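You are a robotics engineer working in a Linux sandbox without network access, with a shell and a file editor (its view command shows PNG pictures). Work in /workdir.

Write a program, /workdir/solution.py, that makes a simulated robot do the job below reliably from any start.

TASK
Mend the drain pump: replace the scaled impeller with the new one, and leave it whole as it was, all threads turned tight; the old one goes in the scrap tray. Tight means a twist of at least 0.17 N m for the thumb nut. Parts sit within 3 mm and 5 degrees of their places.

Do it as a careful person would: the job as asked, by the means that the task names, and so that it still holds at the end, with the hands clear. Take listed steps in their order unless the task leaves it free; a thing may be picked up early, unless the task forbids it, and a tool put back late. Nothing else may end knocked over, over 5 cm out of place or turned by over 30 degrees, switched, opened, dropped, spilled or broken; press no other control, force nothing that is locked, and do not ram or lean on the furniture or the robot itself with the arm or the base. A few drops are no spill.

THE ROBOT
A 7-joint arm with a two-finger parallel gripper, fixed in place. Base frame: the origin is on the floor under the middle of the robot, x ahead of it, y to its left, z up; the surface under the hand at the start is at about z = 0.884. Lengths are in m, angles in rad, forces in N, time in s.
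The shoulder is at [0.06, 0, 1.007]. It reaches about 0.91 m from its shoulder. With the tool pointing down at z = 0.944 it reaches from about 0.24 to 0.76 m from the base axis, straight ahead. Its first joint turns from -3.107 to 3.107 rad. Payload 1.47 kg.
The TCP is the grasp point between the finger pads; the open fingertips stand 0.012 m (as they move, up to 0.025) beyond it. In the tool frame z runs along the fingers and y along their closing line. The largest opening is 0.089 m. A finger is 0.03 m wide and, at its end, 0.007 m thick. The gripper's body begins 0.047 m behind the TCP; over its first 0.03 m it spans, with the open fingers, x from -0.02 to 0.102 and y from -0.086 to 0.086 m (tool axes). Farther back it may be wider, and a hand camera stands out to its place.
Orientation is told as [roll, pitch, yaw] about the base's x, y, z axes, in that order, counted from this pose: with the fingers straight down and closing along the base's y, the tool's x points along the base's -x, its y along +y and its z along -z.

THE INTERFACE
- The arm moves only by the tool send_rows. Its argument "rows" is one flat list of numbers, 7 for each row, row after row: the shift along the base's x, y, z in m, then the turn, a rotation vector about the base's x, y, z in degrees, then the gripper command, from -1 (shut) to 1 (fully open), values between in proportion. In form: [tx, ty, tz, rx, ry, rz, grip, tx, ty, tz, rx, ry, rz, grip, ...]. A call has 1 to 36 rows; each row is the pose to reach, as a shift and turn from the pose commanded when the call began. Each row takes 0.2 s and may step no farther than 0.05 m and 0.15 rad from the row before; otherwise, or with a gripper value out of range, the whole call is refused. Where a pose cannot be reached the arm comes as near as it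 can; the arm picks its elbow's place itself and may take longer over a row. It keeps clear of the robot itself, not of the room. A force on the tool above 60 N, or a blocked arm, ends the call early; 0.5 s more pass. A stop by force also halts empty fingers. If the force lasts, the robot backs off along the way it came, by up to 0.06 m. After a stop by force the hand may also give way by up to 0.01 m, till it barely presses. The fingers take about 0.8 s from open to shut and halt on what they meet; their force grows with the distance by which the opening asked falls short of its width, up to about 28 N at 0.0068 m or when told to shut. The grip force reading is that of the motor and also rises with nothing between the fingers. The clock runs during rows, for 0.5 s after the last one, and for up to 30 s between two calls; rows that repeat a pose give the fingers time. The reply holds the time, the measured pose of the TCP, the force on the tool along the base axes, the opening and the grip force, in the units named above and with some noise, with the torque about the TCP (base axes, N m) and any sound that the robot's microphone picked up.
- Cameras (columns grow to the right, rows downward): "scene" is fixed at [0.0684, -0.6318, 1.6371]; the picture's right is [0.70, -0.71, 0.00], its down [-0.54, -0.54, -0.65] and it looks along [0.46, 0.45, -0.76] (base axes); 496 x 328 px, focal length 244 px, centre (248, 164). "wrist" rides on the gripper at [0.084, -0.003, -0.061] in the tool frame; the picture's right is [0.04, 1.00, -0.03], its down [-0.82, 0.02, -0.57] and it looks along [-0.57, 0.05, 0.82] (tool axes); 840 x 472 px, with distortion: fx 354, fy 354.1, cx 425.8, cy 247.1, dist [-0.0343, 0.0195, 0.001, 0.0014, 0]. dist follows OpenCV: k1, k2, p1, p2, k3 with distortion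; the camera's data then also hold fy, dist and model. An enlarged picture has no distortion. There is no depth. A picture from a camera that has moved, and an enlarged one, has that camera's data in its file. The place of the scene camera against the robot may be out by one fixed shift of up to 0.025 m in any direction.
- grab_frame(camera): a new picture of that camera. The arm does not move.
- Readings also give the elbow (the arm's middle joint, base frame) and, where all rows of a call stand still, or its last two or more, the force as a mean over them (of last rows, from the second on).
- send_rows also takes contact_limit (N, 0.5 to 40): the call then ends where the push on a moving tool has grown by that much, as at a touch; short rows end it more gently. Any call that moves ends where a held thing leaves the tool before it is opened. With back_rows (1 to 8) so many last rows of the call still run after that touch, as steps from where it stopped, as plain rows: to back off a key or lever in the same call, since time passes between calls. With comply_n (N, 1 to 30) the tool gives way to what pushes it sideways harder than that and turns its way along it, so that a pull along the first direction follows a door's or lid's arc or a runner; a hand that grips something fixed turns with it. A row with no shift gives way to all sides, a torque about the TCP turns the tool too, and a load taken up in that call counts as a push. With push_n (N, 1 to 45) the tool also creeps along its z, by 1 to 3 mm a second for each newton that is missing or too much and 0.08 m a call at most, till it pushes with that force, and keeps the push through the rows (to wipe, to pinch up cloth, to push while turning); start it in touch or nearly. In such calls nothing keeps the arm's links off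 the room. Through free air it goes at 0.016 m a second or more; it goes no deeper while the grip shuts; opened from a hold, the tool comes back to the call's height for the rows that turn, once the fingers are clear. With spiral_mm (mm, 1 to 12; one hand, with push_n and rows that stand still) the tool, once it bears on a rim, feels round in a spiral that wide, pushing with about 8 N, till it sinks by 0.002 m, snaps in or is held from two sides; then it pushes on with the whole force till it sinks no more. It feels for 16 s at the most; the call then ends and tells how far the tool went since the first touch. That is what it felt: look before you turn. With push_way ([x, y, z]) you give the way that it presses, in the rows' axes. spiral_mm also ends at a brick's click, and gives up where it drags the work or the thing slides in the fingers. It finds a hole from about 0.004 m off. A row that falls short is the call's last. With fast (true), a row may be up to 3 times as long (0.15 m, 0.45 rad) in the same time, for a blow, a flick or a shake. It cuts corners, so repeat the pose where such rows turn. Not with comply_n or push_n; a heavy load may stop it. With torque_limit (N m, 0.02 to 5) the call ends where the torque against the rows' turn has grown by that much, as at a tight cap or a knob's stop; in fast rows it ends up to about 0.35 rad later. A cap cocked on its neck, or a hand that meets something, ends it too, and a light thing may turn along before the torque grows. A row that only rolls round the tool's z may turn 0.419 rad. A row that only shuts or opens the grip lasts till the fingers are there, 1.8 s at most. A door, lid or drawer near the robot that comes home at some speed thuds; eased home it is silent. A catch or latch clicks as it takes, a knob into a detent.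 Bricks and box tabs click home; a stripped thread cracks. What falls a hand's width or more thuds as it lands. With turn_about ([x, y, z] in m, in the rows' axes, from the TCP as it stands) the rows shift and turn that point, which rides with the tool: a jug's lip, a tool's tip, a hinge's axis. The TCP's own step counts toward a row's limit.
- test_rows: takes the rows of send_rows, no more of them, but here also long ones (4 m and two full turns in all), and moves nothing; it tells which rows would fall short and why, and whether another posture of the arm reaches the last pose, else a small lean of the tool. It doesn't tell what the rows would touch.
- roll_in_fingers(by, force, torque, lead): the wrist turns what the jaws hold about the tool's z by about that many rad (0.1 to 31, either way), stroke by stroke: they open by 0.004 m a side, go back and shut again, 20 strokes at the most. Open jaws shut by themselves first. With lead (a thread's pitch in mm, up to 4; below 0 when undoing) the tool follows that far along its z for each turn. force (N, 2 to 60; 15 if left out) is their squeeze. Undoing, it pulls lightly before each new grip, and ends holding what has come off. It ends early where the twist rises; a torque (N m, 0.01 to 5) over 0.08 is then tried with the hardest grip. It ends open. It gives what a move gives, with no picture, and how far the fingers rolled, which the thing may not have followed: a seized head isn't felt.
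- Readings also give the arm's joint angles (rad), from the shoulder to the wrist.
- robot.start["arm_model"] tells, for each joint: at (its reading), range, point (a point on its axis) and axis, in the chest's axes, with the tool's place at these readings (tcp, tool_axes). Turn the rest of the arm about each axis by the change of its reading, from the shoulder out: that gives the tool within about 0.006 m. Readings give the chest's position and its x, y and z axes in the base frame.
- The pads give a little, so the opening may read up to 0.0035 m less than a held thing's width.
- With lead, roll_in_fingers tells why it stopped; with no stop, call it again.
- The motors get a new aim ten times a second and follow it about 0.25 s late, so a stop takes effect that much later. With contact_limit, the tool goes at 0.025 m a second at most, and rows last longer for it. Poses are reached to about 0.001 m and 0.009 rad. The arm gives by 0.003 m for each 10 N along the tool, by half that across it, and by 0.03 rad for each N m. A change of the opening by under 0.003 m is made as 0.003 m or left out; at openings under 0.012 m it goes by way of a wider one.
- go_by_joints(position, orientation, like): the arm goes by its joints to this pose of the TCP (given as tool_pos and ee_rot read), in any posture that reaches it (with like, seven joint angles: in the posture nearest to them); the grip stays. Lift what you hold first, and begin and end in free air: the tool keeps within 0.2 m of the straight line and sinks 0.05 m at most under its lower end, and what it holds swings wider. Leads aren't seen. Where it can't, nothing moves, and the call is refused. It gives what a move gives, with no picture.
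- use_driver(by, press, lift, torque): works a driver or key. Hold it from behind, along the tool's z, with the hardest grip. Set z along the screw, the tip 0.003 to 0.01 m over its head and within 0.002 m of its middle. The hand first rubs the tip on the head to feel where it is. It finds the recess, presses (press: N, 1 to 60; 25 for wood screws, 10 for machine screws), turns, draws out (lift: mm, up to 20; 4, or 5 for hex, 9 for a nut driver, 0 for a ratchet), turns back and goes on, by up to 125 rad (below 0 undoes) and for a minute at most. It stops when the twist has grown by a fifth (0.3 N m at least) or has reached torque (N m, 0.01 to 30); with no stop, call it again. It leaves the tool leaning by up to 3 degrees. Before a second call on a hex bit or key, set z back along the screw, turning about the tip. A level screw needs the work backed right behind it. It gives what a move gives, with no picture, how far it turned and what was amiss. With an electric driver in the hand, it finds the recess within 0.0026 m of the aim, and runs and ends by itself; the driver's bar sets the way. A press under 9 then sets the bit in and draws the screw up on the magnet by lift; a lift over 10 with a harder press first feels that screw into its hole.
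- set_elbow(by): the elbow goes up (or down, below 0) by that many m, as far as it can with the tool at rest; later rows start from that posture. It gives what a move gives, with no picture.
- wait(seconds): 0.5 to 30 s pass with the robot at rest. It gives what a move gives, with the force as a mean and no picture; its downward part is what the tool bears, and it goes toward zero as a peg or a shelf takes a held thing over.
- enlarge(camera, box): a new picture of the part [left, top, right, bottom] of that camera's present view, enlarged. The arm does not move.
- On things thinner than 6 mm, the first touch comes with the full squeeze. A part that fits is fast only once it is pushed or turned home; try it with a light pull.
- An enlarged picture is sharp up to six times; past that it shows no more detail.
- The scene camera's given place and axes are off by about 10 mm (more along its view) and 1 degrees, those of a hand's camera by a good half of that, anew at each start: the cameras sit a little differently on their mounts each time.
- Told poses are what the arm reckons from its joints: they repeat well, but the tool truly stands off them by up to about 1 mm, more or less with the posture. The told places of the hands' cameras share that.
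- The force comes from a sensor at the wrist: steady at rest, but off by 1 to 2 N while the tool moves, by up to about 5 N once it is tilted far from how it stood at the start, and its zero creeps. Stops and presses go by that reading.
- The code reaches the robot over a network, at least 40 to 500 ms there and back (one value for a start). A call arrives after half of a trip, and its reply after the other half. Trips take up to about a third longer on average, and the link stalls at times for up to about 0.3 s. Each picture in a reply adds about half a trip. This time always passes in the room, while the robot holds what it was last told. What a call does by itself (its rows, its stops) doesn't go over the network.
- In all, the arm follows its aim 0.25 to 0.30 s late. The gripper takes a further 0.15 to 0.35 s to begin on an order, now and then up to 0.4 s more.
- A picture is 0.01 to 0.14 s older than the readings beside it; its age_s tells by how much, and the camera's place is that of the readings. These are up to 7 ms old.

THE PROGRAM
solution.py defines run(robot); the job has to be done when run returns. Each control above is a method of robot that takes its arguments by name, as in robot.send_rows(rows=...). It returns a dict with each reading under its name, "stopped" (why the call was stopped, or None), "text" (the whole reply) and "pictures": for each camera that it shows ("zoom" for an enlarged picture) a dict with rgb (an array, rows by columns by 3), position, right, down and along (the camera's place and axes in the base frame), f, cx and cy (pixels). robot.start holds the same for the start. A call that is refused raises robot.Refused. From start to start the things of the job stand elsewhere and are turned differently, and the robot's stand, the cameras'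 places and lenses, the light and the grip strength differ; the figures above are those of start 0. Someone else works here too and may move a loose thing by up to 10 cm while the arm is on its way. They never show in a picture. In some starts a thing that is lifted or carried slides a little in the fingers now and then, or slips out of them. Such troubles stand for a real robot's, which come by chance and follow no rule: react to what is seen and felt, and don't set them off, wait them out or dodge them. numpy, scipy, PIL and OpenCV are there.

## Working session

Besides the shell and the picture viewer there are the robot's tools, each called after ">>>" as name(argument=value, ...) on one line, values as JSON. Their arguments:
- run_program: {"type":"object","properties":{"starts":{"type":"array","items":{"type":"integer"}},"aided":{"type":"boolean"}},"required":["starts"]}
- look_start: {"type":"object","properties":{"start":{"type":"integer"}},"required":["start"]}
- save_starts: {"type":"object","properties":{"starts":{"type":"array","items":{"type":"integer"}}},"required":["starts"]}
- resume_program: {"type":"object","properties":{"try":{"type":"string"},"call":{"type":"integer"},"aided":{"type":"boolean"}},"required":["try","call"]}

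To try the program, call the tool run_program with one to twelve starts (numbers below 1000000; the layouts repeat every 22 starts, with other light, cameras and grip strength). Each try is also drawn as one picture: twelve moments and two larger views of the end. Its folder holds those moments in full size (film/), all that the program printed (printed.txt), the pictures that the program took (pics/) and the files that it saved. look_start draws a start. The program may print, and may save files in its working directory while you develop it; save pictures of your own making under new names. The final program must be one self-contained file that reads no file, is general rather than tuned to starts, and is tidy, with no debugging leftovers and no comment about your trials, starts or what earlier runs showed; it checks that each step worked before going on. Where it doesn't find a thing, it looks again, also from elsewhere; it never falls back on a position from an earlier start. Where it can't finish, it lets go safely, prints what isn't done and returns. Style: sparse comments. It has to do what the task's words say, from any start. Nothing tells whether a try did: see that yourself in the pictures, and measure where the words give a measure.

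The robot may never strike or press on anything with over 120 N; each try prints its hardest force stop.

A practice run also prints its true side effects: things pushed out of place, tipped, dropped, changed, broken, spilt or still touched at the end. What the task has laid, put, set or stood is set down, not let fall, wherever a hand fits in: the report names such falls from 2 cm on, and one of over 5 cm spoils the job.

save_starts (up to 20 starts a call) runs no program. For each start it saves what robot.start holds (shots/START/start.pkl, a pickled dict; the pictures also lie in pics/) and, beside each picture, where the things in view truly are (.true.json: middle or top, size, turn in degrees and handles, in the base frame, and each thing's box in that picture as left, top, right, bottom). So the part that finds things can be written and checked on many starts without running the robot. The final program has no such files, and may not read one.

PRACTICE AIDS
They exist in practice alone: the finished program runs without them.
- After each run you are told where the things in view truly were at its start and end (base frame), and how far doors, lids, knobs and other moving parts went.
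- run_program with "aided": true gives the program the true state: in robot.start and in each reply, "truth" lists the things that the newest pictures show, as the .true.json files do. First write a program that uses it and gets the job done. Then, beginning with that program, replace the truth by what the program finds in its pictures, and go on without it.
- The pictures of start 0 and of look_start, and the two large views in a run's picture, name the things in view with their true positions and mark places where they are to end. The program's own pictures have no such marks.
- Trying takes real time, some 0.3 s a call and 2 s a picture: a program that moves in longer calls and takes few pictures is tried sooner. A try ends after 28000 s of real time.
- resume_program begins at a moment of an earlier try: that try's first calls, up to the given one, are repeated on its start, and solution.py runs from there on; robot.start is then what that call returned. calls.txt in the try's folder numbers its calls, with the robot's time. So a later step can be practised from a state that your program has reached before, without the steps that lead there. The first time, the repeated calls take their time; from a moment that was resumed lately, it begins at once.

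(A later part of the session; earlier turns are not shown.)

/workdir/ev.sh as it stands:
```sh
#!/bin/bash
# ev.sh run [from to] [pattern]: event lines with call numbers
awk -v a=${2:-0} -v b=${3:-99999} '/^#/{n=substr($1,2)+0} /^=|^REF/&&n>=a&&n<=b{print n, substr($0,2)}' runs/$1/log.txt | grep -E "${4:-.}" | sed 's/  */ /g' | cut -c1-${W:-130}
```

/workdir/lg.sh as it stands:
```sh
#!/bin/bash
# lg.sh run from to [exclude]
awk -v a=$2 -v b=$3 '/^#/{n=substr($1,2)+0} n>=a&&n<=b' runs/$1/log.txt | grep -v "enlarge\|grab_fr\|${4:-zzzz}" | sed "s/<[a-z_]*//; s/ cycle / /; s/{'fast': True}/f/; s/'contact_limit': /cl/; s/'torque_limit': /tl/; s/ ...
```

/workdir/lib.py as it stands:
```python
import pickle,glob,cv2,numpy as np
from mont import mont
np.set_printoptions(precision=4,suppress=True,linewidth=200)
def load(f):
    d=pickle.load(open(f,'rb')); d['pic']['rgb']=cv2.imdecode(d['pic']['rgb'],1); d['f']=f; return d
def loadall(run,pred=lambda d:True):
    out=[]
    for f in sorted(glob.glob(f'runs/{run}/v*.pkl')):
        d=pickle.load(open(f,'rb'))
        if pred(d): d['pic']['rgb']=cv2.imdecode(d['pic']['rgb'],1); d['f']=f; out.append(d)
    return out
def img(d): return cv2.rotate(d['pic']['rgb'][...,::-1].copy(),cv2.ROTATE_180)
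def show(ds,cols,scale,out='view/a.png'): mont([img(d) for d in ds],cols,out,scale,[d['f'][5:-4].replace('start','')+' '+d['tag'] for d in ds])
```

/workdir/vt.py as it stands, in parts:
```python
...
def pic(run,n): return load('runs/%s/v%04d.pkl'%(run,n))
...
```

```bash
cd /workdir && cat src/f_job.py; cat src/dbg.py
```

```text
NUT_GAP = 0.0315  # opening that clears a nut
STROKE = 2 * ROLL_LIMIT
PITCH = 0.0007 / (2 * np.pi)  # rise of a nut for each radian
TIGHT, TIGHT_ENOUGH = 0.28, 0.21  # N m


class Repair(Handling):
    """The steps of the job. Each can be begun anew after a mishap."""

    free_turn = 0.0  # of a nut from the tip of its stud to short of the plate, as learnt in undoing them

    def steps(self):
        bench = self.bench
        return [
            ("find the new impeller", bench.seek, bench.new),
            *((f"take off the {part.name}", self.remove, part)
              for part in (*bench.nuts, bench.plate, bench.housing, bench.cap)),
            ("put the scaled impeller in the scrap tray", self.scrap, bench.old),
            ("clear the motor of loose parts", self.clear_motor, (*bench.nuts, bench.cap)),
            *((f"fit the {part.name}", self.refit, part)
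              for part in (bench.new, bench.cap, bench.housing, bench.plate)),
            *(("screw on the thumb nut", self.screw_on, nut) for nut in bench.nuts),
            ("turn the thumb nuts tight", self.tighten, bench.nuts),
            ("put the pump back in its place", self.put_back, bench.home)]

    def attempt(self, step, thing):
        for tries_left in reversed(range(8)):
            try:
                self.let_go()
                if isinstance(thing, Part) and thing not in self.bench.parts:
                    return None
                self.bench.survey()
                return step(thing)
            except (Trouble, self.arm.robot.Refused) as trouble:
                if not tries_left:
                    raise
                print(f"Trying again: {trouble}")

    def over_shaft(self, width):
        """Looks at the pump from over its middle, with the fingers clear of the studs."""
        bench = self.bench
        bench.travel(at_height(bench.pump.foot, bench.height(122)), self.shaft_yaw(), width=width)
        bench.check_pump()

    def shaft_yaw(self):
        return self.arm.yaw_like(bearing(self.bench.pump.axes[:, 0]), 2 * np.pi / 3, 1.05, self.bench.pump.foot)

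    def slide_pump(self, goal):
        """Slides the pump over the board by its outlet."""
        bench, arm = self.bench, self.arm
        self.over_shaft(0.04)
        pump, handle = bench.pump, np.array([-54, 0, 52]) * bench.mm
        tips, turn = pump.foot + pump.axes @ handle, bearing(pump.axes.T @ goal.axes[:, 0])
        yaw = arm.yaw_like(bearing(-pump.axes[:, 0]), 2 * np.pi, 0, tips)
        bench.travel(at_height(tips, bench.height(85)), yaw)
        if arm.lower(tips, 4, 0.005) or arm.grip(0, 2) < 0.012:
            raise Trouble("the fingers have missed the outlet")
        way = [dict(to=pump.foot + share * (goal.foot - pump.foot) + turned(UP * share * turn) @ pump.axes @ handle
                    + UP * 0.0012, yaw=yaw + share * turn, step=0.004, turn=0.05) for share in np.linspace(0, 1, 7)]
        arm.go(*way, contact_limit=18)
        arm.go(dict(to=arm.tip, hold=2))
        arm.grip(0.04)
        shift = at_height(arm.tip - way[-1]["to"], 0)
        bench.pump = goal._replace(foot=goal.foot + shift)
        self.over_shaft(0.04)

    def draw_near(self):
        """Slides the pump toward the robot if the upright hand does not reach over all its nuts."""
        bench = self.bench
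        far = max((bench.seat(nut) for nut in bench.nuts), key=lambda seat: apart(seat, SHOULDER))
        beyond = apart(far, SHOULDER) - reach(bench.height(124))
        if beyond < 0:
            return
        goal = bench.pump._replace(foot=bench.pump.foot - outward(far) * (beyond + 0.008))
        for part in bench.parts:
            if not part.seated and part is not bench.old and apart(part.fit.foot, goal.foot) < 0.115:
                bench.room = np.minimum(bench.room, bench.plan.distance(goal.foot) - 0.11)
                self.take(part)
                self.park()
        self.slide_pump(goal)

    def put_back(self, home):
        def within(distance, angle):
            pump = self.bench.pump
            return apart(pump.foot, home.foot) < distance and abs(bearing(pump.axes.T @ home.axes[:, 0])) < angle

        for _ in range(3):
            if not within(0.002, 0.035):
                self.slide_pump(home)
        if not within(0.02, 0.2):
            raise Trouble("the pump does not slide back")

    def pry_cap(self):
        """Levers up a cap that holds more than the motor weighs, with a finger resting on a stud."""
        bench, arm = self.bench, self.arm
        arm.grip(bench.cap.grip[1] + MARGIN)
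        self.over_shaft(arm.width)
        yaw, pivot = self.shaft_yaw() + 0.35, at_height(bench.pump.foot, bench.height(79))

        def leaning(angle, up=0.0):
            lean = pitched(yaw, angle)
            return dict(to=pivot + UP * up + 0.007 * tool_axes(yaw, lean)[:, 2], yaw=yaw, lean=lean, hold=2)

        arm.go(leaning(0.55, 0.035), leaning(0.55, 0.02))
        arm.go(dict(leaning(0.55), step=0.003), contact_limit=3)
        arm.grip(0, 2)
        for angle in np.arange(0.57, 1.0, 0.02):
            arm.go(leaning(angle))
            if "pop" in arm.reading["text"] or np.linalg.norm(arm.force) > 25:
                break
        arm.grip(bench.cap.grip[1] + MARGIN)
        arm.go(dict(to=arm.aim + UP * 0.03, step=0.01))

    def take_off(self, part):
        """Lifts a part off the middle of the pump."""
        bench, arm = self.bench, self.arm
        for _ in range(3):
            self.over_shaft(part.grip[1] + MARGIN)
            tips = bench.seat(part) + UP * part.grip[0]
            arm.go(dict(to=bench.seat(part) + 2 * part.shape.middle + UP * 0.008, yaw=self.shaft_yaw(), hold=2))
            arm.tare()
            self.close_on(part, tips, part.grip[1])
            tips = arm.tip
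            if self.draw_off(part, 0.008, 20):
                if part is bench.plate and bench.has_risen(bench.housing, arm.tip[2] - tips[2]):
                    arm.lower(tips)
                    bench.note_clinging()
                    raise Trouble("the clamp plate clings to the housing")
                return self.lift_clear(part, arm.tip[2] - tips[2])
            if part is not bench.cap:
                break
            self.pry_cap()
        raise Trouble(f"the {part.name} does not come off")

    def lift_clear(self, part, risen):
        bench, arm = self.bench, self.arm
        bench.note_held(part, bench.pump._replace(foot=bench.seat(part) + UP * risen))
        arm.go(dict(to=arm.aim + UP * max(part.entry + 0.003 - risen, 0), step=0.004),
               dict(to=in_reach(arm.aim + UP * (part.entry + 0.015 - risen)), step=0.008, hold=2))
        bench.place_pump(self.inspect(0.066 if part.keyed else 0.045))

    def over_nut(self, nut, yaw):
        self.bench.travel(at_height(self.bench.seat(nut), self.bench.height(122)), yaw, width=NUT_GAP)
        self.bench.check_pump()

    def grip_nut(self, nut, way):
        """Grips a nut by its whole head, with room for a short stroke that way."""
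        bench, arm = self.bench, self.arm
        yaw = arm.yaw_like(bearing(bench.seat(nut) - bench.pump.foot), np.pi, 0, bench.seat(nut)) - way * 0.45
        self.over_nut(nut, yaw)
        tips = at_height(bench.seat(nut), bench.height(101.5))
        arm.go(dict(to=tips + UP * 0.014, hold=2))
        arm.tare()
        self.close_on(nut, tips, nut.grip[1])

    def wrench(self, way, enough, force=0):
        """Turns the nut in small steps, pressing the pump onto the board once it resists. Gives the twists felt."""
        arm = self.arm
        arm.press(force)
        twists, turn, strained = [], 0.0, 0.0
        while turn < 0.88 and strained < 0.36 and not enough(twists):
            if not force and max(twists, default=0) > 0.07:
                force = 14
                arm.press(force)
            step = 0.05 if max(twists[-3:], default=1) > 0.15 else 0.1 if force else 0.14
            arm.go(dict(yaw=arm.yaw + way * step))
            twists.append(-way * arm.twist)
            turn, strained = turn + step, strained + step * (twists[-1] > 0.17)
        arm.press(0)
        arm.grip(NUT_GAP)
        return twists

    def spin(self, nut, turn):
        """One long stroke on a free-running nut, with the tips just over the inlet; gives how far it went."""
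        arm, tips = self.arm, at_height(self.bench.seat(nut), self.bench.height(104) + 0.0016)
        yaw = arm.yaw_for(np.sign(turn) * ROLL_LIMIT, tips)
        arm.go(dict(width=NUT_GAP, hold=1), dict(to=tips), dict(yaw=yaw), fast=True)
        arm.tare()
        self.pinch(nut, nut.grip[1], 0)
        arm.go(dict(to=tips + UP * turn * 0.0001, yaw=yaw + turn), fast=True, torque_limit=0.13)
        return abs(arm.yaw - yaw)

    def comes_off(self, nut):
        """Tries the gripped nut with a light pull, and lifts it away if it is off the thread."""
        off = self.draw_off(nut, 0.003, nut.weight)
        if off:
            self.lift_clear(nut, 0.0033 + PITCH * self.free_turn)
        return off

    def unscrew(self, nut):
        def loose(twists):
            return len(twists) >= 4 and max(twists[-4:]) < 0.1

        self.draw_near()
        undone = 0.0
        for _ in range(8):
            self.grip_nut(nut, 1)
            if self.comes_off(nut):
                return
            running = loose(self.wrench(1, loose))
            while running and undone < 18 * STROKE:
                made = self.spin(nut, STROKE)
                undone, running = undone + made, made > STROKE - 0.1
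                if running and self.comes_off(nut):
                    return
                self.free_turn = max(self.free_turn, undone - 0.8)
            self.arm.grip(NUT_GAP)
        raise Trouble("the thumb nut does not come off")

    def take(self, part):
        if part.lost:
            self.bench.seek(part)
        if not part.seated:
            self.pick(part)
        elif part in self.bench.nuts:
            self.unscrew(part)
        else:
            self.take_off(part)

    def fetch(self, part):
        """Takes a loose part squarely, standing it up first if need be."""
        for _ in range(6):
            self.take(part)
            if self.square():
                return
            self.park()
        raise Trouble(f"the {part.name} cannot be taken squarely")

    def remove(self, part):
        """Sets a part aside. One that has fallen into a tight corner is left there till the motor is bare."""
        if part.lost:
            self.bench.seek(part)
        if part.seated or part.keyed or not self.bench.old.seated or self.choose_grasp(part)[1] > 0.0005:
            self.take(part)
            self.park()
        if part.lost:
            self.bench.seek(part)

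    def clear_motor(self, parts):
        for part in parts:
            if part.seated or apart(part.fit.foot, self.bench.pump.foot) < 0.07:
                self.remove(part)

    def scrap(self, part):
        bench, arm = self.bench, self.arm
        if bench.tray is None and not any(bench.place_tray(view) for view in bench.views()):
            raise Trouble("the scrap tray is not to be seen")
        self.take(part)
        middle = bench.tray.mean(0)
        yaw = max((arm.yaw_for(roll, middle) for roll in (-2.5, 2.5)),
                  key=lambda yaw: heading(yaw) @ (bench.pump.foot - middle))
        bench.travel(at_height(middle, bench.safe_height()), yaw)
        if not bench.place_tray(arm.look()):
            bench.tray = None
            raise Trouble("the scrap tray is not where it was")
        middle = at_height(bench.tray.mean(0), bench.board + 0.004)
        place = middle - 0.008 * outward(middle)
        self.set_down(place, yaw, lean_to_reach(place + UP * 0.04))
        bench.travel(at_height(middle, bench.safe_height()), yaw)
        bench.place_tray(arm.look())
        if part.lost:
            bench.seek(part)
        if apart(part.middle(part.fit), bench.tray.mean(0)) > 0.045:
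            raise Trouble("the scaled impeller lies beside the tray")

    def line_up(self, goal):
        """Brings the foot of the held part to this point, and turns a keyed one like the motor."""
        bench, arm, part = self.bench, self.arm, self.bench.held
        for gain in (1.0, 0.8, 0.6, 0.6):
            fit = bench.pose(part)
            turn = bearing(fit.axes.T @ bench.pump.axes[:, 0]) * part.keyed
            if gain < 1 and apart(goal, fit.foot) < 0.0004 and abs(turn) < 0.01:
                break
            arm.go(dict(to=arm.aim + gain * (goal - fit.foot), yaw=arm.yaw + gain * turn, step=0.006, hold=2))

    def insert(self, part, play):
        """Fetches a part and slips it over its pin, till it is within the play of its seat."""
        bench, arm = self.bench, self.arm
        self.fetch(part)
        seat = bench.seat(part)
        yaw = arm.yaw_for(-ROLL_LIMIT, seat) if part in bench.nuts else self.shaft_yaw()
        if part.keyed:
            turn = bearing(bench.pose(part).axes.T @ bench.pump.axes[:, 0])
            yaw = arm.yaw_like(arm.yaw + turn, 2 * np.pi, 0, seat)
        bench.travel(seat + UP * (part.entry + 0.012 + bench.hold.foot[2]), yaw)
        for nudge in ((0, 0), (0, 0), (1, 0), (-1, 0), (0, 1), (0, -1)):
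            sight = self.inspect(0.066 if part.keyed else 0.042)
            if not self.square():
                raise Trouble(f"the {part.name} has shifted in the fingers")
            if not bench.place_pump(sight):
                self.park()
                self.over_shaft(0.06)
                raise Trouble("the pump was not where it had been")
            seat = bench.seat(part)
            self.line_up(seat + UP * (part.entry + 0.002) + arm.axes[:, :2] @ nudge * 0.0011)
            arm.tare()
            home = arm.aim + UP * (seat - bench.pose(part).foot)[2]
            arm.lower(home - UP * 0.002, 4 if part.keyed else 2)
            if part.push and bench.pose(part).foot[2] - seat[2] < 0.006:
                arm.press(part.push)
                arm.go(dict(hold=3))
            self.require_hold()
            if bench.pose(part).foot[2] - seat[2] < play:
                return
            arm.go(dict(to=in_reach(home + UP * (part.entry + 0.008)), step=0.004, hold=2))
        raise Trouble(f"the {part.name} does not go on")

    def snap_home(self, cap):
        """Presses on the cap with shut fingers, ever harder, till it is heard or felt to snap in."""
        arm, top = self.arm, self.bench.seat(cap) + 2 * cap.shape.middle
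        arm.grip(0.003)
        arm.go(dict(to=top + UP * 0.01, hold=2))
        arm.tare()
        if not arm.lower(top - UP * 0.004):
            raise Trouble("the shaft cap is not on its shaft")
        heights = []
        for force in (10, 17, 24, 31, 38, 44, 49):
            arm.press(force)
            heights.append(arm.tip[2])
            snapped = "snap" in arm.heard or (heights[0] - heights[-1] > 0.0012 and heights[-1] < top[2] + 0.0004)
            if snapped:
                break
        arm.press(0)
        arm.go(dict(to=top + UP * 0.01), dict(to=top + UP * 0.025, width=0.04, hold=2))
        if not snapped:
            raise Trouble("the shaft cap does not snap in")

    def refit(self, part):
        bench, arm = self.bench, self.arm
        arm.heard = ""
        self.insert(part, 0.0036 if part is bench.cap else 0.0024)
        self.release()
        if part is bench.cap:
            self.snap_home(part)
        part.seated, part.lost = True, False
        sight = bench.sight(part.middle(bench.pose(part)), 0.055)
        bench.place_pump(sight)
        start = sight.search(part.shape, grid(bench.seat(part), 0.006, 0.001), bench.pump.axes)
        fit = bench.by_outlet(part, sight, refine(sight, part.shape, start, LEVEL))
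        if fit.score < 0.24 or apart(fit.foot, bench.seat(part)) > 0.0016 or not bench.on_seat(part, fit):
            part.fit, part.seated, part.lost = fit, False, True
            raise Trouble(f"the {part.name} does not sit right")

    def start_nut(self, nut):
        """Sets a nut on its stud and gives it the first stroke, round its own axis."""
        bench, arm = self.bench, self.arm
        self.insert(nut, max(0.0022 + PITCH * self.free_turn, 0.0062))
        axis = at_height(bench.pose(nut).foot, max(arm.aim[2], bench.height(104) + 0.0012))
        offset, yaw = at_height(arm.tip - axis, 0), arm.yaw
        arm.go(*(dict(to=axis + turned(UP * turn) @ offset, yaw=yaw + turn) for turn in np.linspace(0, -STROKE, 8)),
               fast=True, torque_limit=0.13)
        self.require_hold()
        bench.note_lost(nut)
        nut.seated, nut.lost, nut.wound = True, False, yaw - arm.yaw
        arm.grip(NUT_GAP)

    def screw_on(self, nut):
        """Runs a nut down to just over the plate, which one nut alone would tilt."""
        self.draw_near()
        if nut.lost:
            self.bench.seek(nut)
        if not nut.seated:
            self.start_nut(nut)
        self.over_nut(nut, self.arm.yaw)
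        stops = 0
        while nut.wound < self.free_turn - 0.5 and stops < (5 if nut.wound < self.free_turn - 3 else 1):
            wanted = min(STROKE, self.free_turn - nut.wound)
            made = self.spin(nut, -wanted)
            nut.wound += made
            if 2.5 * STROKE < nut.wound < 3.6 * STROKE and self.comes_off(nut):
                raise Trouble("the thumb nut has not taken the thread")
            if made < wanted - 0.1:
                self.arm.grip(NUT_GAP)
                self.over_nut(nut, self.arm.yaw)
                stops += 1
        self.arm.grip(NUT_GAP)
        if nut.wound < 0.6 * self.free_turn:
            self.remove(nut)
            raise Trouble("the thumb nut binds on its thread")

    def tighten(self, nuts):
        """Goes round the nuts, a stroke on each, till all prove tight in one lap."""
        peaks = {nut: [0.0] for nut in nuts}

        def tight(twists):
            return sum(twist > TIGHT for twist in twists) >= 2 or max(twists, default=0) > TIGHT + 0.05

        def gets_tight(nut):
            self.grip_nut(nut, -1)
            twists = self.wrench(-1, tight, 17 * (max(peaks[nut]) > 0.07))
            peaks[nut].append(max(twists))
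            return tight(twists) or min(peaks[nut][-3:]) > TIGHT_ENOUGH

        for nut in nuts:
            if not nut.seated:
                self.screw_on(nut)
        slack = nuts
        for _ in range(36):
            whole_lap = len(slack) == len(nuts)
            slack = [nut for nut in slack if not gets_tight(nut)]
            if whole_lap and not slack and all(seen[-2] > TIGHT_ENOUGH for seen in peaks.values()):
                return self.over_shaft(0.06)
            slack = slack or nuts
        raise Trouble("the thumb nuts do not get tight")


def run(robot):
    repair, left = None, [("find the pump and replace its impeller",)]
    try:
        repair = Repair(Bench(Arm(robot)))
        left = repair.steps()
        while left:
            repair.attempt(*left[0][1:])
            left.pop(0)
        print("The pump is mended.")
    except (Trouble, robot.Refused) as trouble:
        print(f"Giving up: {trouble}. Not done: {'; '.join(step[0] for step in left)}.")
    for _ in range(3 if repair else 0):
        try:
            repair.let_go()
            return repair.bench.withdraw()
        except (Trouble, robot.Refused) as trouble:
            print(f"The hand is not clear yet: {trouble}")


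import pickle as _pk, time as _tm, sys as _sys, traceback as _tb
np.set_printoptions(precision=4, suppress=True, linewidth=200)
_log = open('log.txt', 'w', buffering=1)
def dbg(*a, _p=print): _p(*a, file=_log)
def _f(fit): return '%.2f [%.1f %.1f %.1f] y%.1f t%.1f' % (fit.score, *fit.foot * 1e3, np.degrees(bearing(fit.axes[:, 0])), np.degrees(tilt_of(fit.axes[:, 2])))
def _state(b):
    if b is None or not hasattr(b, 'home'): return None
    return dict(mm=b.mm, board=b.board, pump=tuple(b.pump), home=tuple(b.home), tray=b.tray, held=b.parts.index(b.held) if b.held else None, hold=b.hold and tuple(b.hold), parts=[(p.seated, p.lost, p.fit and tuple(p.fit)) for p in b.parts])
class Spy:
    def __init__(s, r):
        s.r = r; s.start = r.start; s.Refused = r.Refused; s.n = 0; s.truth = r.start.get('truth'); s.arm = None; s.bench = None
    def __getattr__(s, name):
        def call(**kw):
            f = _sys._getframe(1); names = []
            while f and f.f_code.co_name not in ('run', 'attempt'):
                me = f.f_locals.get('self')
                if isinstance(me, Bench): s.bench = me
                if isinstance(me, Arm): s.arm = me
                if f.f_code.co_name not in ('go', '_send', '_send1', 'look', 'look_at', 'sight', 'wrapped') and not f.f_code.co_name.startswith('<'): names.append(f.f_code.co_name)
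                f = f.f_back
            try: r = getattr(s.r, name)(**kw)
            except s.Refused as e:
                dbg('REFUSED', name, e); raise
            s.n += 1; who = '<'.join(names[:2])
            if r.get('pictures'):
                s.truth = r.get('truth'); pic = list(r['pictures'].values())[0]
                small = dict(pic, rgb=cv2.imencode('.png', pic['rgb'])[1])
                _pk.dump(dict(pic=small, truth=s.truth, tag=who, tip=s.arm.tip, axes=s.arm.axes, corr=s.arm.correction, opening=s.arm.opening, reading={k: v for k, v in s.arm.reading.items() if k not in ('pictures', 'truth')}, info=_state(s.bench)), open('v%04d.pkl' % s.n, 'wb'))
                dbg('#%d' % s.n, name, who)
            else:
                o = {k: v for k, v in kw.items() if k not in ('rows', 'like', 'position', 'orientation')}
                extra = [l[:110] for l in r['text'].split('\n') if not l.startswith(('t:', 'tool_pos', 'ee_rot', 'wrist_f', 'mean f', 'ft_t', 'opening', 'grip_f', 'joint', 'elbow', 'chest'))]
                dbg('#%d t%.0f' % (s.n, r['t']), who, '' if name == 'send_rows' else name, o or '', 'p %.1f %.1f %.1f' % tuple(np.array(r['tool_pos']) * 1e3 - [0, 0, 24.4]), 'r %.3f %.3f %.2f' % tuple(r['ee_rot']),
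                    ('M' if 'mean force' in r else 'F') + ' %.1f %.1f %.1f' % tuple(r.get('mean force', r['wrist_force'])), 'Tz %.2f' % r['ft_torque'][2], 'o %.1f g%.0f' % (r['opening'] * 1e3, r['grip_force']), 'q %.1f %.2f' % (r['joint angles'][2], r['joint angles'][6]), *extra)
            return r
        return call
    def tr(s, *names):
        dbg('   TRUTH', *['%s %s y%d t%d;' % (t['name'], t['centre'], t['yaw'], t['tilt']) for t in s.truth or [] if t['name'] in names])
def _wrap(cls, name, after=None, before=None):
    plain = getattr(cls, name)
    def wrapped(self, *a, **k):
        if before: before(self, *a)
        out = plain(self, *a, **k)
        if after: after(self, out, *a)
        return out
    wrapped.__name__ = name; setattr(cls, name, wrapped)
_wrap(Trouble, '__init__', lambda s, o, m: dbg('=TROUBLE', m))
_wrap(Bench, '__init__', lambda s, o, a: dbg('=BENCH', round(s.mm * 1e3, 4), round(s.board, 4), a.correction, _f(s.pump)))
_wrap(Bench, 'place_pump', lambda s, o, *a: dbg('=PUMP', o, _f(s.pump._replace(foot=s.pump.foot - s.home.foot, axes=s.home.axes.T @ s.pump.axes))))
_wrap(Bench, 'confirm', lambda s, o, p, *a: dbg('=CONFIRM', p.name[:9], o, _f(p.fit), 'floor %.1f' % ((p.fit.foot[2] - s.board) * 1e3)))
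_wrap(Bench, 'glimpse', lambda s, o, p, *a: dbg('=GLIMPSE', p.name[:9], _f(o[1][0])))
def _true(b, p, fit):
    T = [t for t in b.arm.robot.truth or [] if t['name'] == p.name]
    if not T: return 'no truth'
    t = min(T, key=lambda t: np.linalg.norm(t['centre'] - p.middle(fit)))
    return 'true d[%d %d %d] t%d' % (*np.round((t['centre'] - p.middle(fit)) * 1e3), t['tilt'])
_wrap(Bench, 'cross_check', lambda s, o, p, *a: dbg('=CROSS', p.name[:9], _f(o), 'at [%d %d %d]' % tuple(1e3 * s.pump.axes.T @ (p.middle(o) - s.pump.foot)), _true(s, p, o)))
_wrap(Bench, 'place_tray', lambda s, o, *a: o or dbg('=TRAY missed'))
_wrap(Handling, 'inspect', lambda s, o, *a: dbg('=HOLD', s.bench.held.name[:9], _f(s.bench.hold)))
_wrap(Handling, 'choose_grasp', lambda s, o, p: dbg('=GRASP', o[0].offset, 'roll %.2f' % (s.arm.yaw_for(0, p.fit.foot) - o[0].yaw), o[0].lean, 'w %.1f gap %.1f cost %.2f room %.1f' % (1e3 * o[0].width, 1e3 * o[0].gap, o[0].cost, 1e3 * o[1])))
_wrap(Handling, 'release', None, lambda s: dbg('=RELEASE', s.bench.held.name[:9], 'from seat', ((s.bench.pose(s.bench.held).foot - s.bench.seat(s.bench.held)) * 1e3).round(1), 'push %.1f' % s.arm.push))
_wrap(Repair, 'insert', lambda s, o, p, *a: dbg('=INSERTED', p.name[:9], ((s.bench.pose(p).foot - s.bench.seat(p)) * 1e3).round(1)))
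_wrap(Repair, 'line_up', lambda s, o, g: dbg('=LINED', ((s.bench.pose(s.bench.held).foot - g) * 1e3).round(1)))
_wrap(Repair, 'wrench', lambda s, o, way, *a: dbg('=WRENCH', np.argmin([apart(s.bench.seat(n), s.arm.tip) for n in s.bench.nuts]), way, *['%d' % round(t * 100) for t in o]))
_wrap(Repair, 'attempt', None, lambda s, step, thing: dbg('=STEP', step.__name__, getattr(thing, 'name', '')))
_run = run
def run(robot):
    try: _run(Spy(robot))
    except Exception: dbg('=CRASH', _tb.format_exc()); print('CRASH')
_wrap(Repair, 'snap_home', lambda s, o, c: dbg('=SNAP', repr(s.arm.heard[:40]), 'top %.1f' % (1e3 * (s.bench.seat(c) + 2 * c.shape.middle)[2])))
_wrap(Repair, 'screw_on', lambda s, o, n: dbg('=WOUND %.1f' % n.wound))
_wrap(Bench, 'has_risen', lambda s, o, p, r: dbg('=RISEN', o, round(r * 1e3, 1)))
_wrap(Bench, 'unwind', None, lambda s: dbg('=UNWIND', s.arm.reading['joint angles']))
```

```bash
cd /workdir && for n in 141 142 143 144 145 146 147 148 149 150 151 152; do echo "== $n"; ./ev.sh 025_start$n 0 3000 "WRENCH" | tail -3; ./ev.sh 025_start$n 0 3000 "SNAP|TROUBLE|CRASH"; done; ls runs/025_start141 | grep -v "^v[0-9]"
```

```text
== 141
948 WRENCH 0 -1 12 8 36
963 WRENCH 1 -1 34
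979 WRENCH 2 -1 32 35
323 TROUBLE the shaft cap is not where it was
366 SNAP ' snap' top 983.6
411 TROUBLE the clamp plate has shifted in the fingers
457 TROUBLE the hand was stopped on its way (stopped in row 4: the held thing left the tool; the commanded pose is now the measure
== 142
957 WRENCH 0 -1 37
971 WRENCH 1 -1 29 30
986 WRENCH 2 -1 32 44
342 SNAP ' snap' top 975.2
== 143
1017 WRENCH 0 -1 -6 -11 25 34
1034 WRENCH 1 -1 20 30 37
1054 WRENCH 2 -1 4 -1 -7 22 31 30
396 SNAP ' snap' top 963.6
== 144
946 WRENCH 0 -1 22 22 20 19 13 11 3 6 -5 0 38
967 WRENCH 1 -1 9 7 1 -8 17 28 26 35
994 WRENCH 2 -1 -10 14 28 32 27 21 14 16 20 18 15 13 9 2 6
405 SNAP ' snap' top 972.8
== 145
1035 WRENCH 0 -1 18 29 30
1051 WRENCH 1 -1 5 0 -5 30 32
1067 WRENCH 2 -1 -8 28 31 37
350 SNAP ' snap' top 969.9
== 146
969 WRENCH 0 -1 26 24 26 22 23 20 17 12 10 1 41
985 WRENCH 1 -1 31 33
1002 WRENCH 2 -1 9 17 36
195 TROUBLE the clamp plate clings to the housing
291 TROUBLE the new impeller is not where it was
365 SNAP ' snap' top 973.3
== 147
949 WRENCH 0 -1 18 11 35
964 WRENCH 1 -1 38
983 WRENCH 2 -1 16 11 26 32 41
246 TROUBLE the clamp plate clings to the housing
386 SNAP ' snap' top 971.5
== 148
769 WRENCH 0 -1 -14 34
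784 WRENCH 1 -1 21 32 31
805 WRENCH 2 -1 16 13 12 11 -1 -5 8 24 39
370 SNAP ' snap' top 971.2
== 149
1092 WRENCH 0 -1 22 24 20 19 17 13 13 7 -2 -6 27 32 32
1108 WRENCH 1 -1 -1 -4 -8 24 34
1132 WRENCH 2 -1 27 27 22 23 20 17 15 12 8 4 -7 29 37
282 TROUBLE the new impeller is not where it was
368 SNAP ' snap' top 967.2
== 150
788 WRENCH 0 -1 -11 15 36
805 WRENCH 1 -1 5 1 -2 6 39
822 WRENCH 2 -1 10 5 -2 -11 36
343 SNAP ' snap' top 968.1
== 151
1124 WRENCH 0 -1 20 28 26 31 20 19 15 17 13 2 4 2 -6 -6 31
1141 WRENCH 1 -1 0 -3 17 26 30 39
1161 WRENCH 2 -1 10 8 -1 -5 20 27 30 31
367 SNAP ' snap' top 961.9
== 152
1000 WRENCH 0 -1 37
1018 WRENCH 1 -1 15 14 10 8 -1 29 39
1033 WRENCH 2 -1 19 35
223 TROUBLE the clamp plate clings to the housing
366 SNAP ' snap' top 977.9
calls.txt
film
film.png
log.txt
pics
printed.txt
solution.py
```

View /workdir/runs/025_start146/film.png

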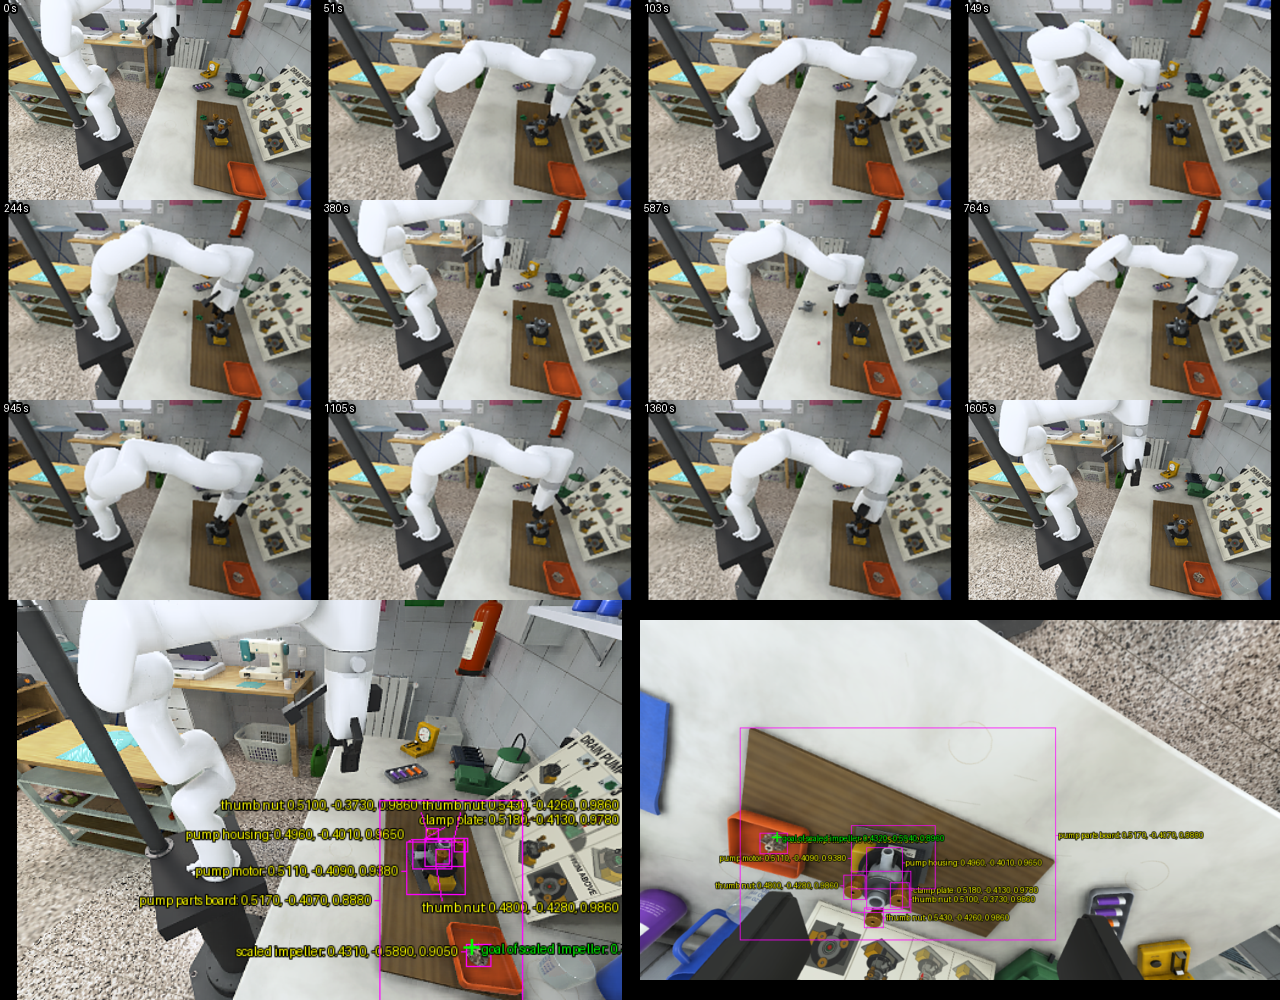

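```bash
cd /workdir && cat runs/025_start146/printed.txt | cut -c1-250; ./ev.sh 025_start146 200 330 | cut -c1-110; cat t_x2.py
```

```text
Trying again: the clamp plate clings to the housing
Trying again: the new impeller is not where it was
The pump is mended.
202 PUMP True 0.47 [1.9 1.0 0.0] y-9.4 t0.0
208 HOLD pump hous 0.54 [0.1 0.2 51.5] y-59.9 t179.9
208 PUMP True 0.66 [1.6 1.0 0.0] y-9.4 t0.0
212 RELEASE pump hous from seat [-102. 281.9 -52.3] push 1.6
215 CONFIRM pump hous True 0.48 [411.4 -125.8 884.0] y-20.3 t0.0 floor -8.1
215 STEP remove shaft cap
220 PUMP True 0.62 [1.5 0.9 0.0] y-9.1 t0.0
229 PUMP True 0.62 [1.9 0.9 0.0] y-9.0 t0.0
244 PUMP True 0.58 [2.1 0.7 0.0] y-9.0 t0.0
250 HOLD shaft cap 0.63 [-0.4 -0.0 1.4] y-60.1 t179.0
250 PUMP True 0.67 [2.3 0.9 0.0] y-9.1 t0.0
254 RELEASE shaft cap from seat [-188.5 55.6 -75.3] push 2.6
258 CONFIRM shaft cap True 0.80 [325.2 -351.3 884.0] y150.3 t0.0 floor -8.1
258 STEP scrap scaled impeller
264 PUMP True 0.60 [2.3 0.7 0.0] y-8.9 t0.0
270 HOLD scaled im 0.61 [0.4 0.3 12.6] y-60.1 t179.2
270 PUMP True 0.64 [2.2 1.1 0.0] y-9.1 t0.0
276 RELEASE scaled im from seat [ -81.2 -181.8 -42.3] push 1.8
280 CONFIRM scaled im True 0.72 [430.8 -588.0 897.1] y-141.0 t0.0 floor 5.0
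282 STEP clear_motor 
285 STEP refit new impeller
288 GRASP [0. 0. 0.0131] roll -1.75 [0. 0.] w 12.3 gap 22.3 cost -0.03 room 24.7
291 CONFIRM new impel False 0.73 [537.8 -291.2 891.7] y0.0 t0.0 floor -0.4
291 TROUBLE the new impeller is not where it was
297 GLIMPSE new impel 0.73 [518.6 -279.0 891.7] y0.0 t0.3
299 CROSS new impel 0.72 [519.4 -279.7 891.5] y0.0 t0.0 at [-71 106 8] no truth
299 GRASP [0. 0. 0.0131] roll -2.25 [-0. -0.] w 12.3 gap 22.3 cost -0.04 room 24.5
302 CONFIRM new impel True 0.73 [519.6 -280.3 891.5] y0.0 t0.0 floor -0.6
308 HOLD new impel 0.72 [0.9 -0.5 14.2] y97.7 t178.8
311 HOLD new impel 0.71 [1.2 -0.1 13.5] y97.7 t178.0
311 PUMP True 0.66 [2.3 0.9 0.0] y-9.1 t0.0
312 LINED [0.1 0.1 0.3]
316 INSERTED new impel [-0.4 -0.2 -0.4]
316 RELEASE new impel from seat [-0.4 -0.2 -0.4] push 4.0
320 PUMP True 0.63 [2.2 0.7 0.0] y-9.2 t0.0
320 STEP refit shaft cap
324 GRASP [0. 0. 0.0024] roll -2.50 [0. 0.] w 12.3 gap 22.3 cost -0.05 room 26.6
327 CONFIRM shaft cap True 0.82 [325.2 -351.4 884.0] y150.3 t0.0 floor -8.1
from vt import *
def P(r,*ns): return [pic(r,n) for n in ns]
def sq(ds,cols=4,size=330):
    ims=[]
    for d in ds:
        im=img(d); k=size/im.shape[0]; im=cv2.resize(im,None,fx=k,fy=k,interpolation=cv2.INTER_AREA); cv2.putText(im,d['f'][5:-4].replace('start','')+' '+d['tag'],(3,12),0,0.4,(0,0,255),1); ims.append(im)
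    rows=[[]]
    for im in ims:
        if sum(i.shape[1] for i in rows[-1])+im.shape[1]>cols*size+20: rows.append([])
        rows[-1].append(im)
    rows=[np.hstack(r) for r in rows]; w=max(r.shape[1] for r in rows)
    cv2.imwrite('view/a.png',np.vstack([np.pad(r,((0,0),(0,w-r.shape[1]),(0,0))) for r in rows]))
def rng_(r,a,b): return [d for d in (pic(r,int(f[-8:-4])) for f in sorted(glob.glob(f'runs/{r}/v*.pkl')) if a<=int(f[-8:-4])<=b)]
if __name__=='__main__':
    ds=[]
    for a in sys.argv[1:]:
        r,lo,hi=a.split(':'); ds+=rng_(r,int(lo),int(hi))
    sq(ds[:12])
```

```bash
cd /workdir && cat > t_tray.py <<'E'
import sys,glob,pickle,numpy as np
for r in sys.argv[1:]:
    out=[]
    for f in sorted(glob.glob(f'runs/{r}/v*.pkl')):
        d=pickle.load(open(f,'rb'))
        if d['info'] and d['info']['tray'] is not None:
            m=tuple((d['info']['tray'].mean(0)[:2]*1e3).round().astype(int))
            if not out or out[-1][1]!=m: out.append((int(f[-8:-4]),m))
    print(r,' '.join('%d:%d,%d'%(n,*m) for n,m in out))
E
python t_tray.py 025_start146 025_start143; sed -n '1p;100p;200p;270,282p' runs/025_start146/calls.txt | cut -c1-100
```

```text
025_start146 23:442,-604 86:432,-594 140:431,-596 189:432,-595 280:436,-595 288:432,-595 296:432,-594 327:432,-595 401:432,-594 443:429,-593 1010:431,-595
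025_start143 23:675,-345 31:676,-345 155:675,-345 304:676,-345 320:676,-344 325:677,-344 328:676,-345 404:675,-345 452:676,-345 499:675,-345 586:674,-345 1062:676,-345
1 1.2 s go_by_joints
100 188.3 s send_rows
200 400.4 s grab_frame
270 526.4 s enlarge
271 529.9 s send_rows
272 530.0 s grab_frame
273 531.5 s send_rows
274 535.7 s send_rows
275 538.1 s send_rows
276 539.3 s send_rows
277 540.5 s send_rows
278 541.7 s send_rows
279 543.1 s send_rows
280 543.2 s enlarge
281 545.1 s send_rows
282 545.2 s grab_frame
```

```bash
cd /workdir && W=120 ./lg.sh 025_start146 20 87; python t_x2.py 025_start146:22:22 025_start146:28:31 025_start146:85:85
```

```text
#20 t32 go_upright go_by_joints p 333.6 -247.4 1168.9 y-0.35 F -0.1 -0.2 0.0 Tz 0.01 o 88.9 g0
#22 t34 get_to f p 333.6 -247.3 1169.1 y-0.35 M -0.0 -0.2 -0.2 Tz 0.01 o 88.9 g0
=GLIMPSE new impel 0.71 [536.7 -290.2 892.1] y0.0 t0.1
#25 t38 get_to f p 540.1 -255.6 1013.0 y-1.68 M 0.1 -0.1 -0.2 Tz 0.01 o 88.9 g0
=CROSS new impel 0.73 [537.8 -291.2 891.7] y0.0 t0.0 at [-30 116 8] no truth
=STEP remove thumb nut
#27 t40 let_go p 540.2 -255.4 1014.1 y-1.69 F 0.1 -0.1 -0.2 Tz 0.00 o 88.9 g0
#28 t44 get_to f p 333.5 -247.5 1169.8 y-0.34 M -0.0 0.0 -0.2 Tz 0.01 o 88.9 g0
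#30 t48 get_to f p 543.8 -424.9 1011.3 y2.21 M 0.1 -0.1 -0.0 Tz 0.00 o 31.6 g0
=PUMP True 0.56 [-0.1 -0.4 0.0] y-0.2 t0.0
#32 t50 grip_nut p 543.0 -425.9 1005.5 y2.21 M -0.1 0.0 0.1 Tz 0.02 o 31.6 g0
#33 t51 lower {cl3.0} p 542.9 -426.0 991.1 y2.21 F -0.1 0.0 0.1 Tz 0.01 o 31.6 g0
#34 t53 grip p 543.3 -425.3 991.4 y2.21 M -0.4 -0.4 0.2 Tz 0.00 o 23.8 g28
#35 t55 draw_off p 544.0 -425.5 991.9 y2.21 M -0.6 0.4 -6.2 Tz -0.01 o 23.8 g28
#36 t56 draw_off p 544.3 -425.8 991.7 y2.21 M 0.6 -0.3 0.0 Tz 0.02 o 23.8 g27
#37 t57 wrench p 544.2 -425.7 991.6 y2.26 F 2.0 -1.6 0.1 Tz 0.00 o 23.8 g28
#38 t58 wrench p 544.2 -425.7 991.6 y2.40 F 2.1 -1.4 -0.1 Tz 0.01 o 23.8 g28
#39 t59 wrench p 544.3 -425.7 991.6 y2.54 F 2.4 -1.7 0.1 Tz -0.01 o 23.8 g28
#40 t60 wrench p 544.3 -425.7 991.6 y2.69 F 2.7 -2.1 -0.1 Tz -0.01 o 23.8 g28
#41 t62 grip p 543.1 -425.4 991.5 y2.69 M 1.1 -0.9 -0.1 Tz 0.00 o 31.6 g0
=WRENCH 0 1 2 1 3 3
#42 t65 spin f p 543.8 -425.9 995.3 y-0.19 F -0.3 -0.1 -0.1 Tz 0.01 o 31.6 g0
#43 t66 grip p 544.1 -425.9 995.1 y-0.18 M 0.2 -0.6 -0.0 Tz -0.01 o 22.6 g28
#44 t69 spin {'fast': True, tl0.13} p 544.2 -425.8 995.7 y-1.25 F 2.5 0.5 -0.1 Tz 0.00 o 22.6 g28
#45 t72 draw_off p 544.0 -425.7 997.1 y-1.26 M -0.5 0.6 -5.9 Tz 0.02 o 22.6 g28
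#46 t73 draw_off p 544.1 -425.7 997.1 y-1.26 M 1.8 -1.2 -0.0 Tz 0.00 o 22.6 g28
#47 t77 spin f p 543.2 -426.0 995.0 y-0.18 F -0.1 -0.1 0.0 Tz 0.01 o 31.6 g0
#48 t79 grip p 543.2 -426.3 995.5 y-0.18 M 0.1 -0.9 0.2 Tz -0.02 o 24.2 g28
#49 t82 spin {'fast': True, tl0.13} p 543.0 -424.5 996.2 y-1.26 F -1.5 2.5 -0.2 Tz -0.01 o 24.2 g28
#50 t84 draw_off p 542.7 -426.2 996.7 y-1.26 M -0.0 0.7 -5.3 Tz 0.03 o 24.2 g28
#51 t86 draw_off p 543.7 -426.6 996.6 y-1.26 M 1.2 -1.2 -0.3 Tz 0.01 o 24.2 g28
#52 t90 spin f p 543.0 -426.2 996.0 y-0.18 F -0.1 -0.4 0.4 Tz 0.02 o 31.6 g0
#53 t91 grip p 543.0 -427.7 996.1 y-0.18 M 0.6 -2.2 -0.2 Tz 0.00 o 23.8 g28
#54 t95 spin {'fast': True, tl0.13} p 542.6 -425.1 996.4 y-1.26 F -2.3 2.1 0.6 Tz -0.01 o 23.8 g28
#55 t97 draw_off p 543.0 -425.5 996.8 y-1.26 M -1.0 1.0 -4.7 Tz 0.00 o 23.8 g28
#56 t98 draw_off p 543.8 -426.2 996.3 y-1.26 M 1.2 -0.9 -0.2 Tz -0.01 o 23.8 g27
#57 t103 spin f p 543.7 -425.7 995.6 y-0.18 F 0.1 -0.1 -0.1 Tz 0.00 o 31.6 g0
#58 t104 grip p 543.0 -427.6 995.7 y-0.18 M 0.2 -2.1 -0.1 Tz 0.01 o 23.8 g28
#59 t108 spin {'fast': True, tl0.13} p 543.4 -424.4 996.2 y-1.26 F 0.9 1.4 -0.2 Tz 0.00 o 23.8 g28
#60 t110 draw_off p 543.5 -425.6 997.3 y-1.26 M -0.1 0.2 -6.0 Tz 0.02 o 23.8 g28
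#61 t111 draw_off p 543.8 -425.8 997.1 y-1.26 M 1.9 -1.4 -0.2 Tz 0.02 o 23.8 g28
#62 t115 spin f p 542.8 -426.0 995.9 y-0.18 F 0.0 -0.4 0.1 Tz 0.00 o 31.2 g0
#63 t116 grip p 542.6 -427.8 995.9 y-0.18 M 0.6 -2.4 -0.1 Tz 0.01 o 23.8 g28
#64 t120 spin {'fast': True, tl0.13} p 542.8 -425.2 996.2 y-1.26 F -2.2 2.2 0.6 Tz -0.03 o 23.8 g28
#65 t122 draw_off p 543.0 -425.5 996.7 y-1.26 M -0.9 0.3 -5.8 Tz 0.01 o 23.8 g29
#66 t123 draw_off p 544.2 -426.0 996.2 y-1.26 M 1.0 -1.1 -0.3 Tz -0.01 o 23.8 g28
#67 t128 spin f p 543.1 -425.2 996.5 y-0.18 F -0.5 0.1 -0.1 Tz 0.00 o 31.6 g0
#68 t129 grip p 542.2 -427.0 995.0 y-0.18 M -0.3 -2.0 -0.5 Tz -0.01 o 22.2 g28
#69 t133 spin {'fast': True, tl0.13} p 541.1 -425.1 995.6 y-1.25 F -2.6 2.0 -0.1 Tz 0.01 o 21.8 g28
#70 t135 draw_off p 541.6 -425.6 997.9 y-1.25 M -3.4 1.3 -1.1 Tz 0.00 o 21.8 g27
#71 t136 lift_clear p 543.1 -425.5 1017.8 y-1.26 M -0.3 -0.3 -0.8 Tz -0.01 o 21.8 g28
=HOLD thumb nut 0.56 [-3.4 -0.2 18.2] y135.8 t179.8
=PUMP True 0.65 [2.0 1.2 0.0] y-8.8 t0.0
#73 t141 get_to f p 465.8 -211.4 1021.6 y-1.13 M -0.0 -0.4 -0.7 Tz 0.00 o 21.8 g28
#74 t146 get_to {cl8} p 466.5 -211.0 924.3 y-1.13 M -0.1 -0.4 -0.6 Tz 0.01 o 21.8 g28
#75 t149 lower {cl2.0} p 466.4 -211.1 902.2 y-1.13 F -0.5 -0.1 0.2 Tz 0.02 o 21.8 g28 STOP13
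#76 t150 lower p 466.6 -211.3 902.2 y-1.13 M -0.5 -0.1 1.9 Tz 0.02 o 21.8 g28
=RELEASE thumb nut from seat [-74.6 214.2 -89.6] push 2.5
#77 t152 press p 466.5 -211.2 902.2 y-1.13 M -0.5 -0.1 0.3 Tz 0.02 o 21.8 g28
#78 t153 grip p 466.5 -211.2 902.2 y-1.13 M -0.4 -0.1 -0.2 Tz 0.02 o 32.4 g0
#79 t154 release p 466.0 -210.8 937.7 y-1.13 F -0.2 -0.2 -0.6 Tz 0.00 o 32.4 g0
=CONFIRM thumb nut True 0.70 [467.8 -214.6 884.0] y-20.4 t0.0 floor -8.2
=STEP remove thumb nut
#81 t156 let_go p 466.1 -211.2 1013.9 y-1.13 F -0.3 -0.2 -0.2 Tz 0.01 o 32.4 g0
#82 t161 get_to f p 333.8 -248.0 1168.6 y-0.34 M -0.5 -0.2 -0.4 Tz 0.01 o 88.9 g0
#83 t163 go_upright go_by_joints p 333.3 -247.7 1169.1 y-0.35 F -0.3 -0.3 -0.3 Tz 0.00 o 88.9 g0
#85 t166 get_to f p 517.9 -371.2 1010.9 y1.01 M -0.4 -0.4 -0.3 Tz 0.00 o 31.2 g0
=PUMP True 0.56 [2.0 0.9 0.0] y-8.9 t0.0
#87 t168 grip_nut p 517.0 -371.7 1005.5 y1.01 M -0.3 -0.4 -0.3 Tz 0.01 o 31.2 g0
```

View /workdir/view/a.png

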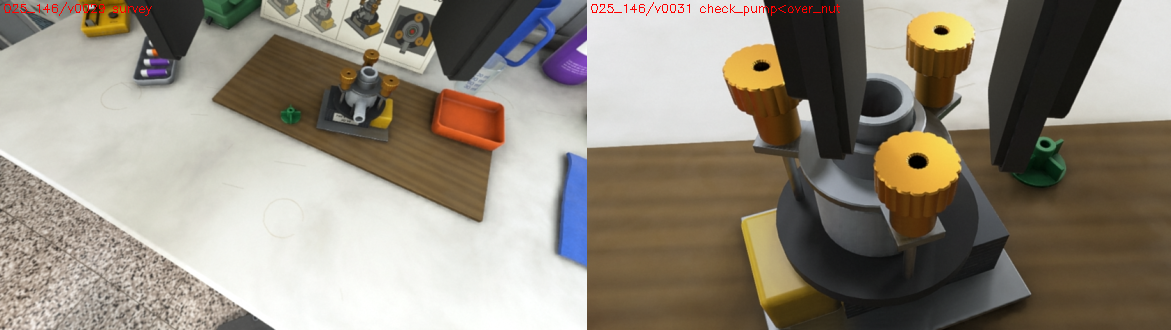

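```bash
cd /workdir && python - <<'E'
from vt import *
a=img(pic('025_start146',29)); b=img(pic('025_start146',84)); 
import glob
fs=[int(f[-8:-4]) for f in sorted(glob.glob('runs/025_start146/v*.pkl'))]
sv=[n for n in fs if pic('025_start146',n)['tag'].startswith('survey')]
print(sv)
c=img(pic('025_start146',sv[4])); d=img(pic('025_start146',[n for n in sv if n>291][0]))
cr=lambda x: cv2.resize(x[20:330,280:800],None,fx=1.3,fy=1.3)
cv2.imwrite('view/a.png',np.vstack([np.hstack([cr(a),cr(b)]),np.hstack([cr(c),cr(d)])]))
E
```

```text
[21, 29, 84, 138, 187, 200, 218, 262, 285, 288, 294, 324, 370, 398, 440, 482, 522, 1008]
```

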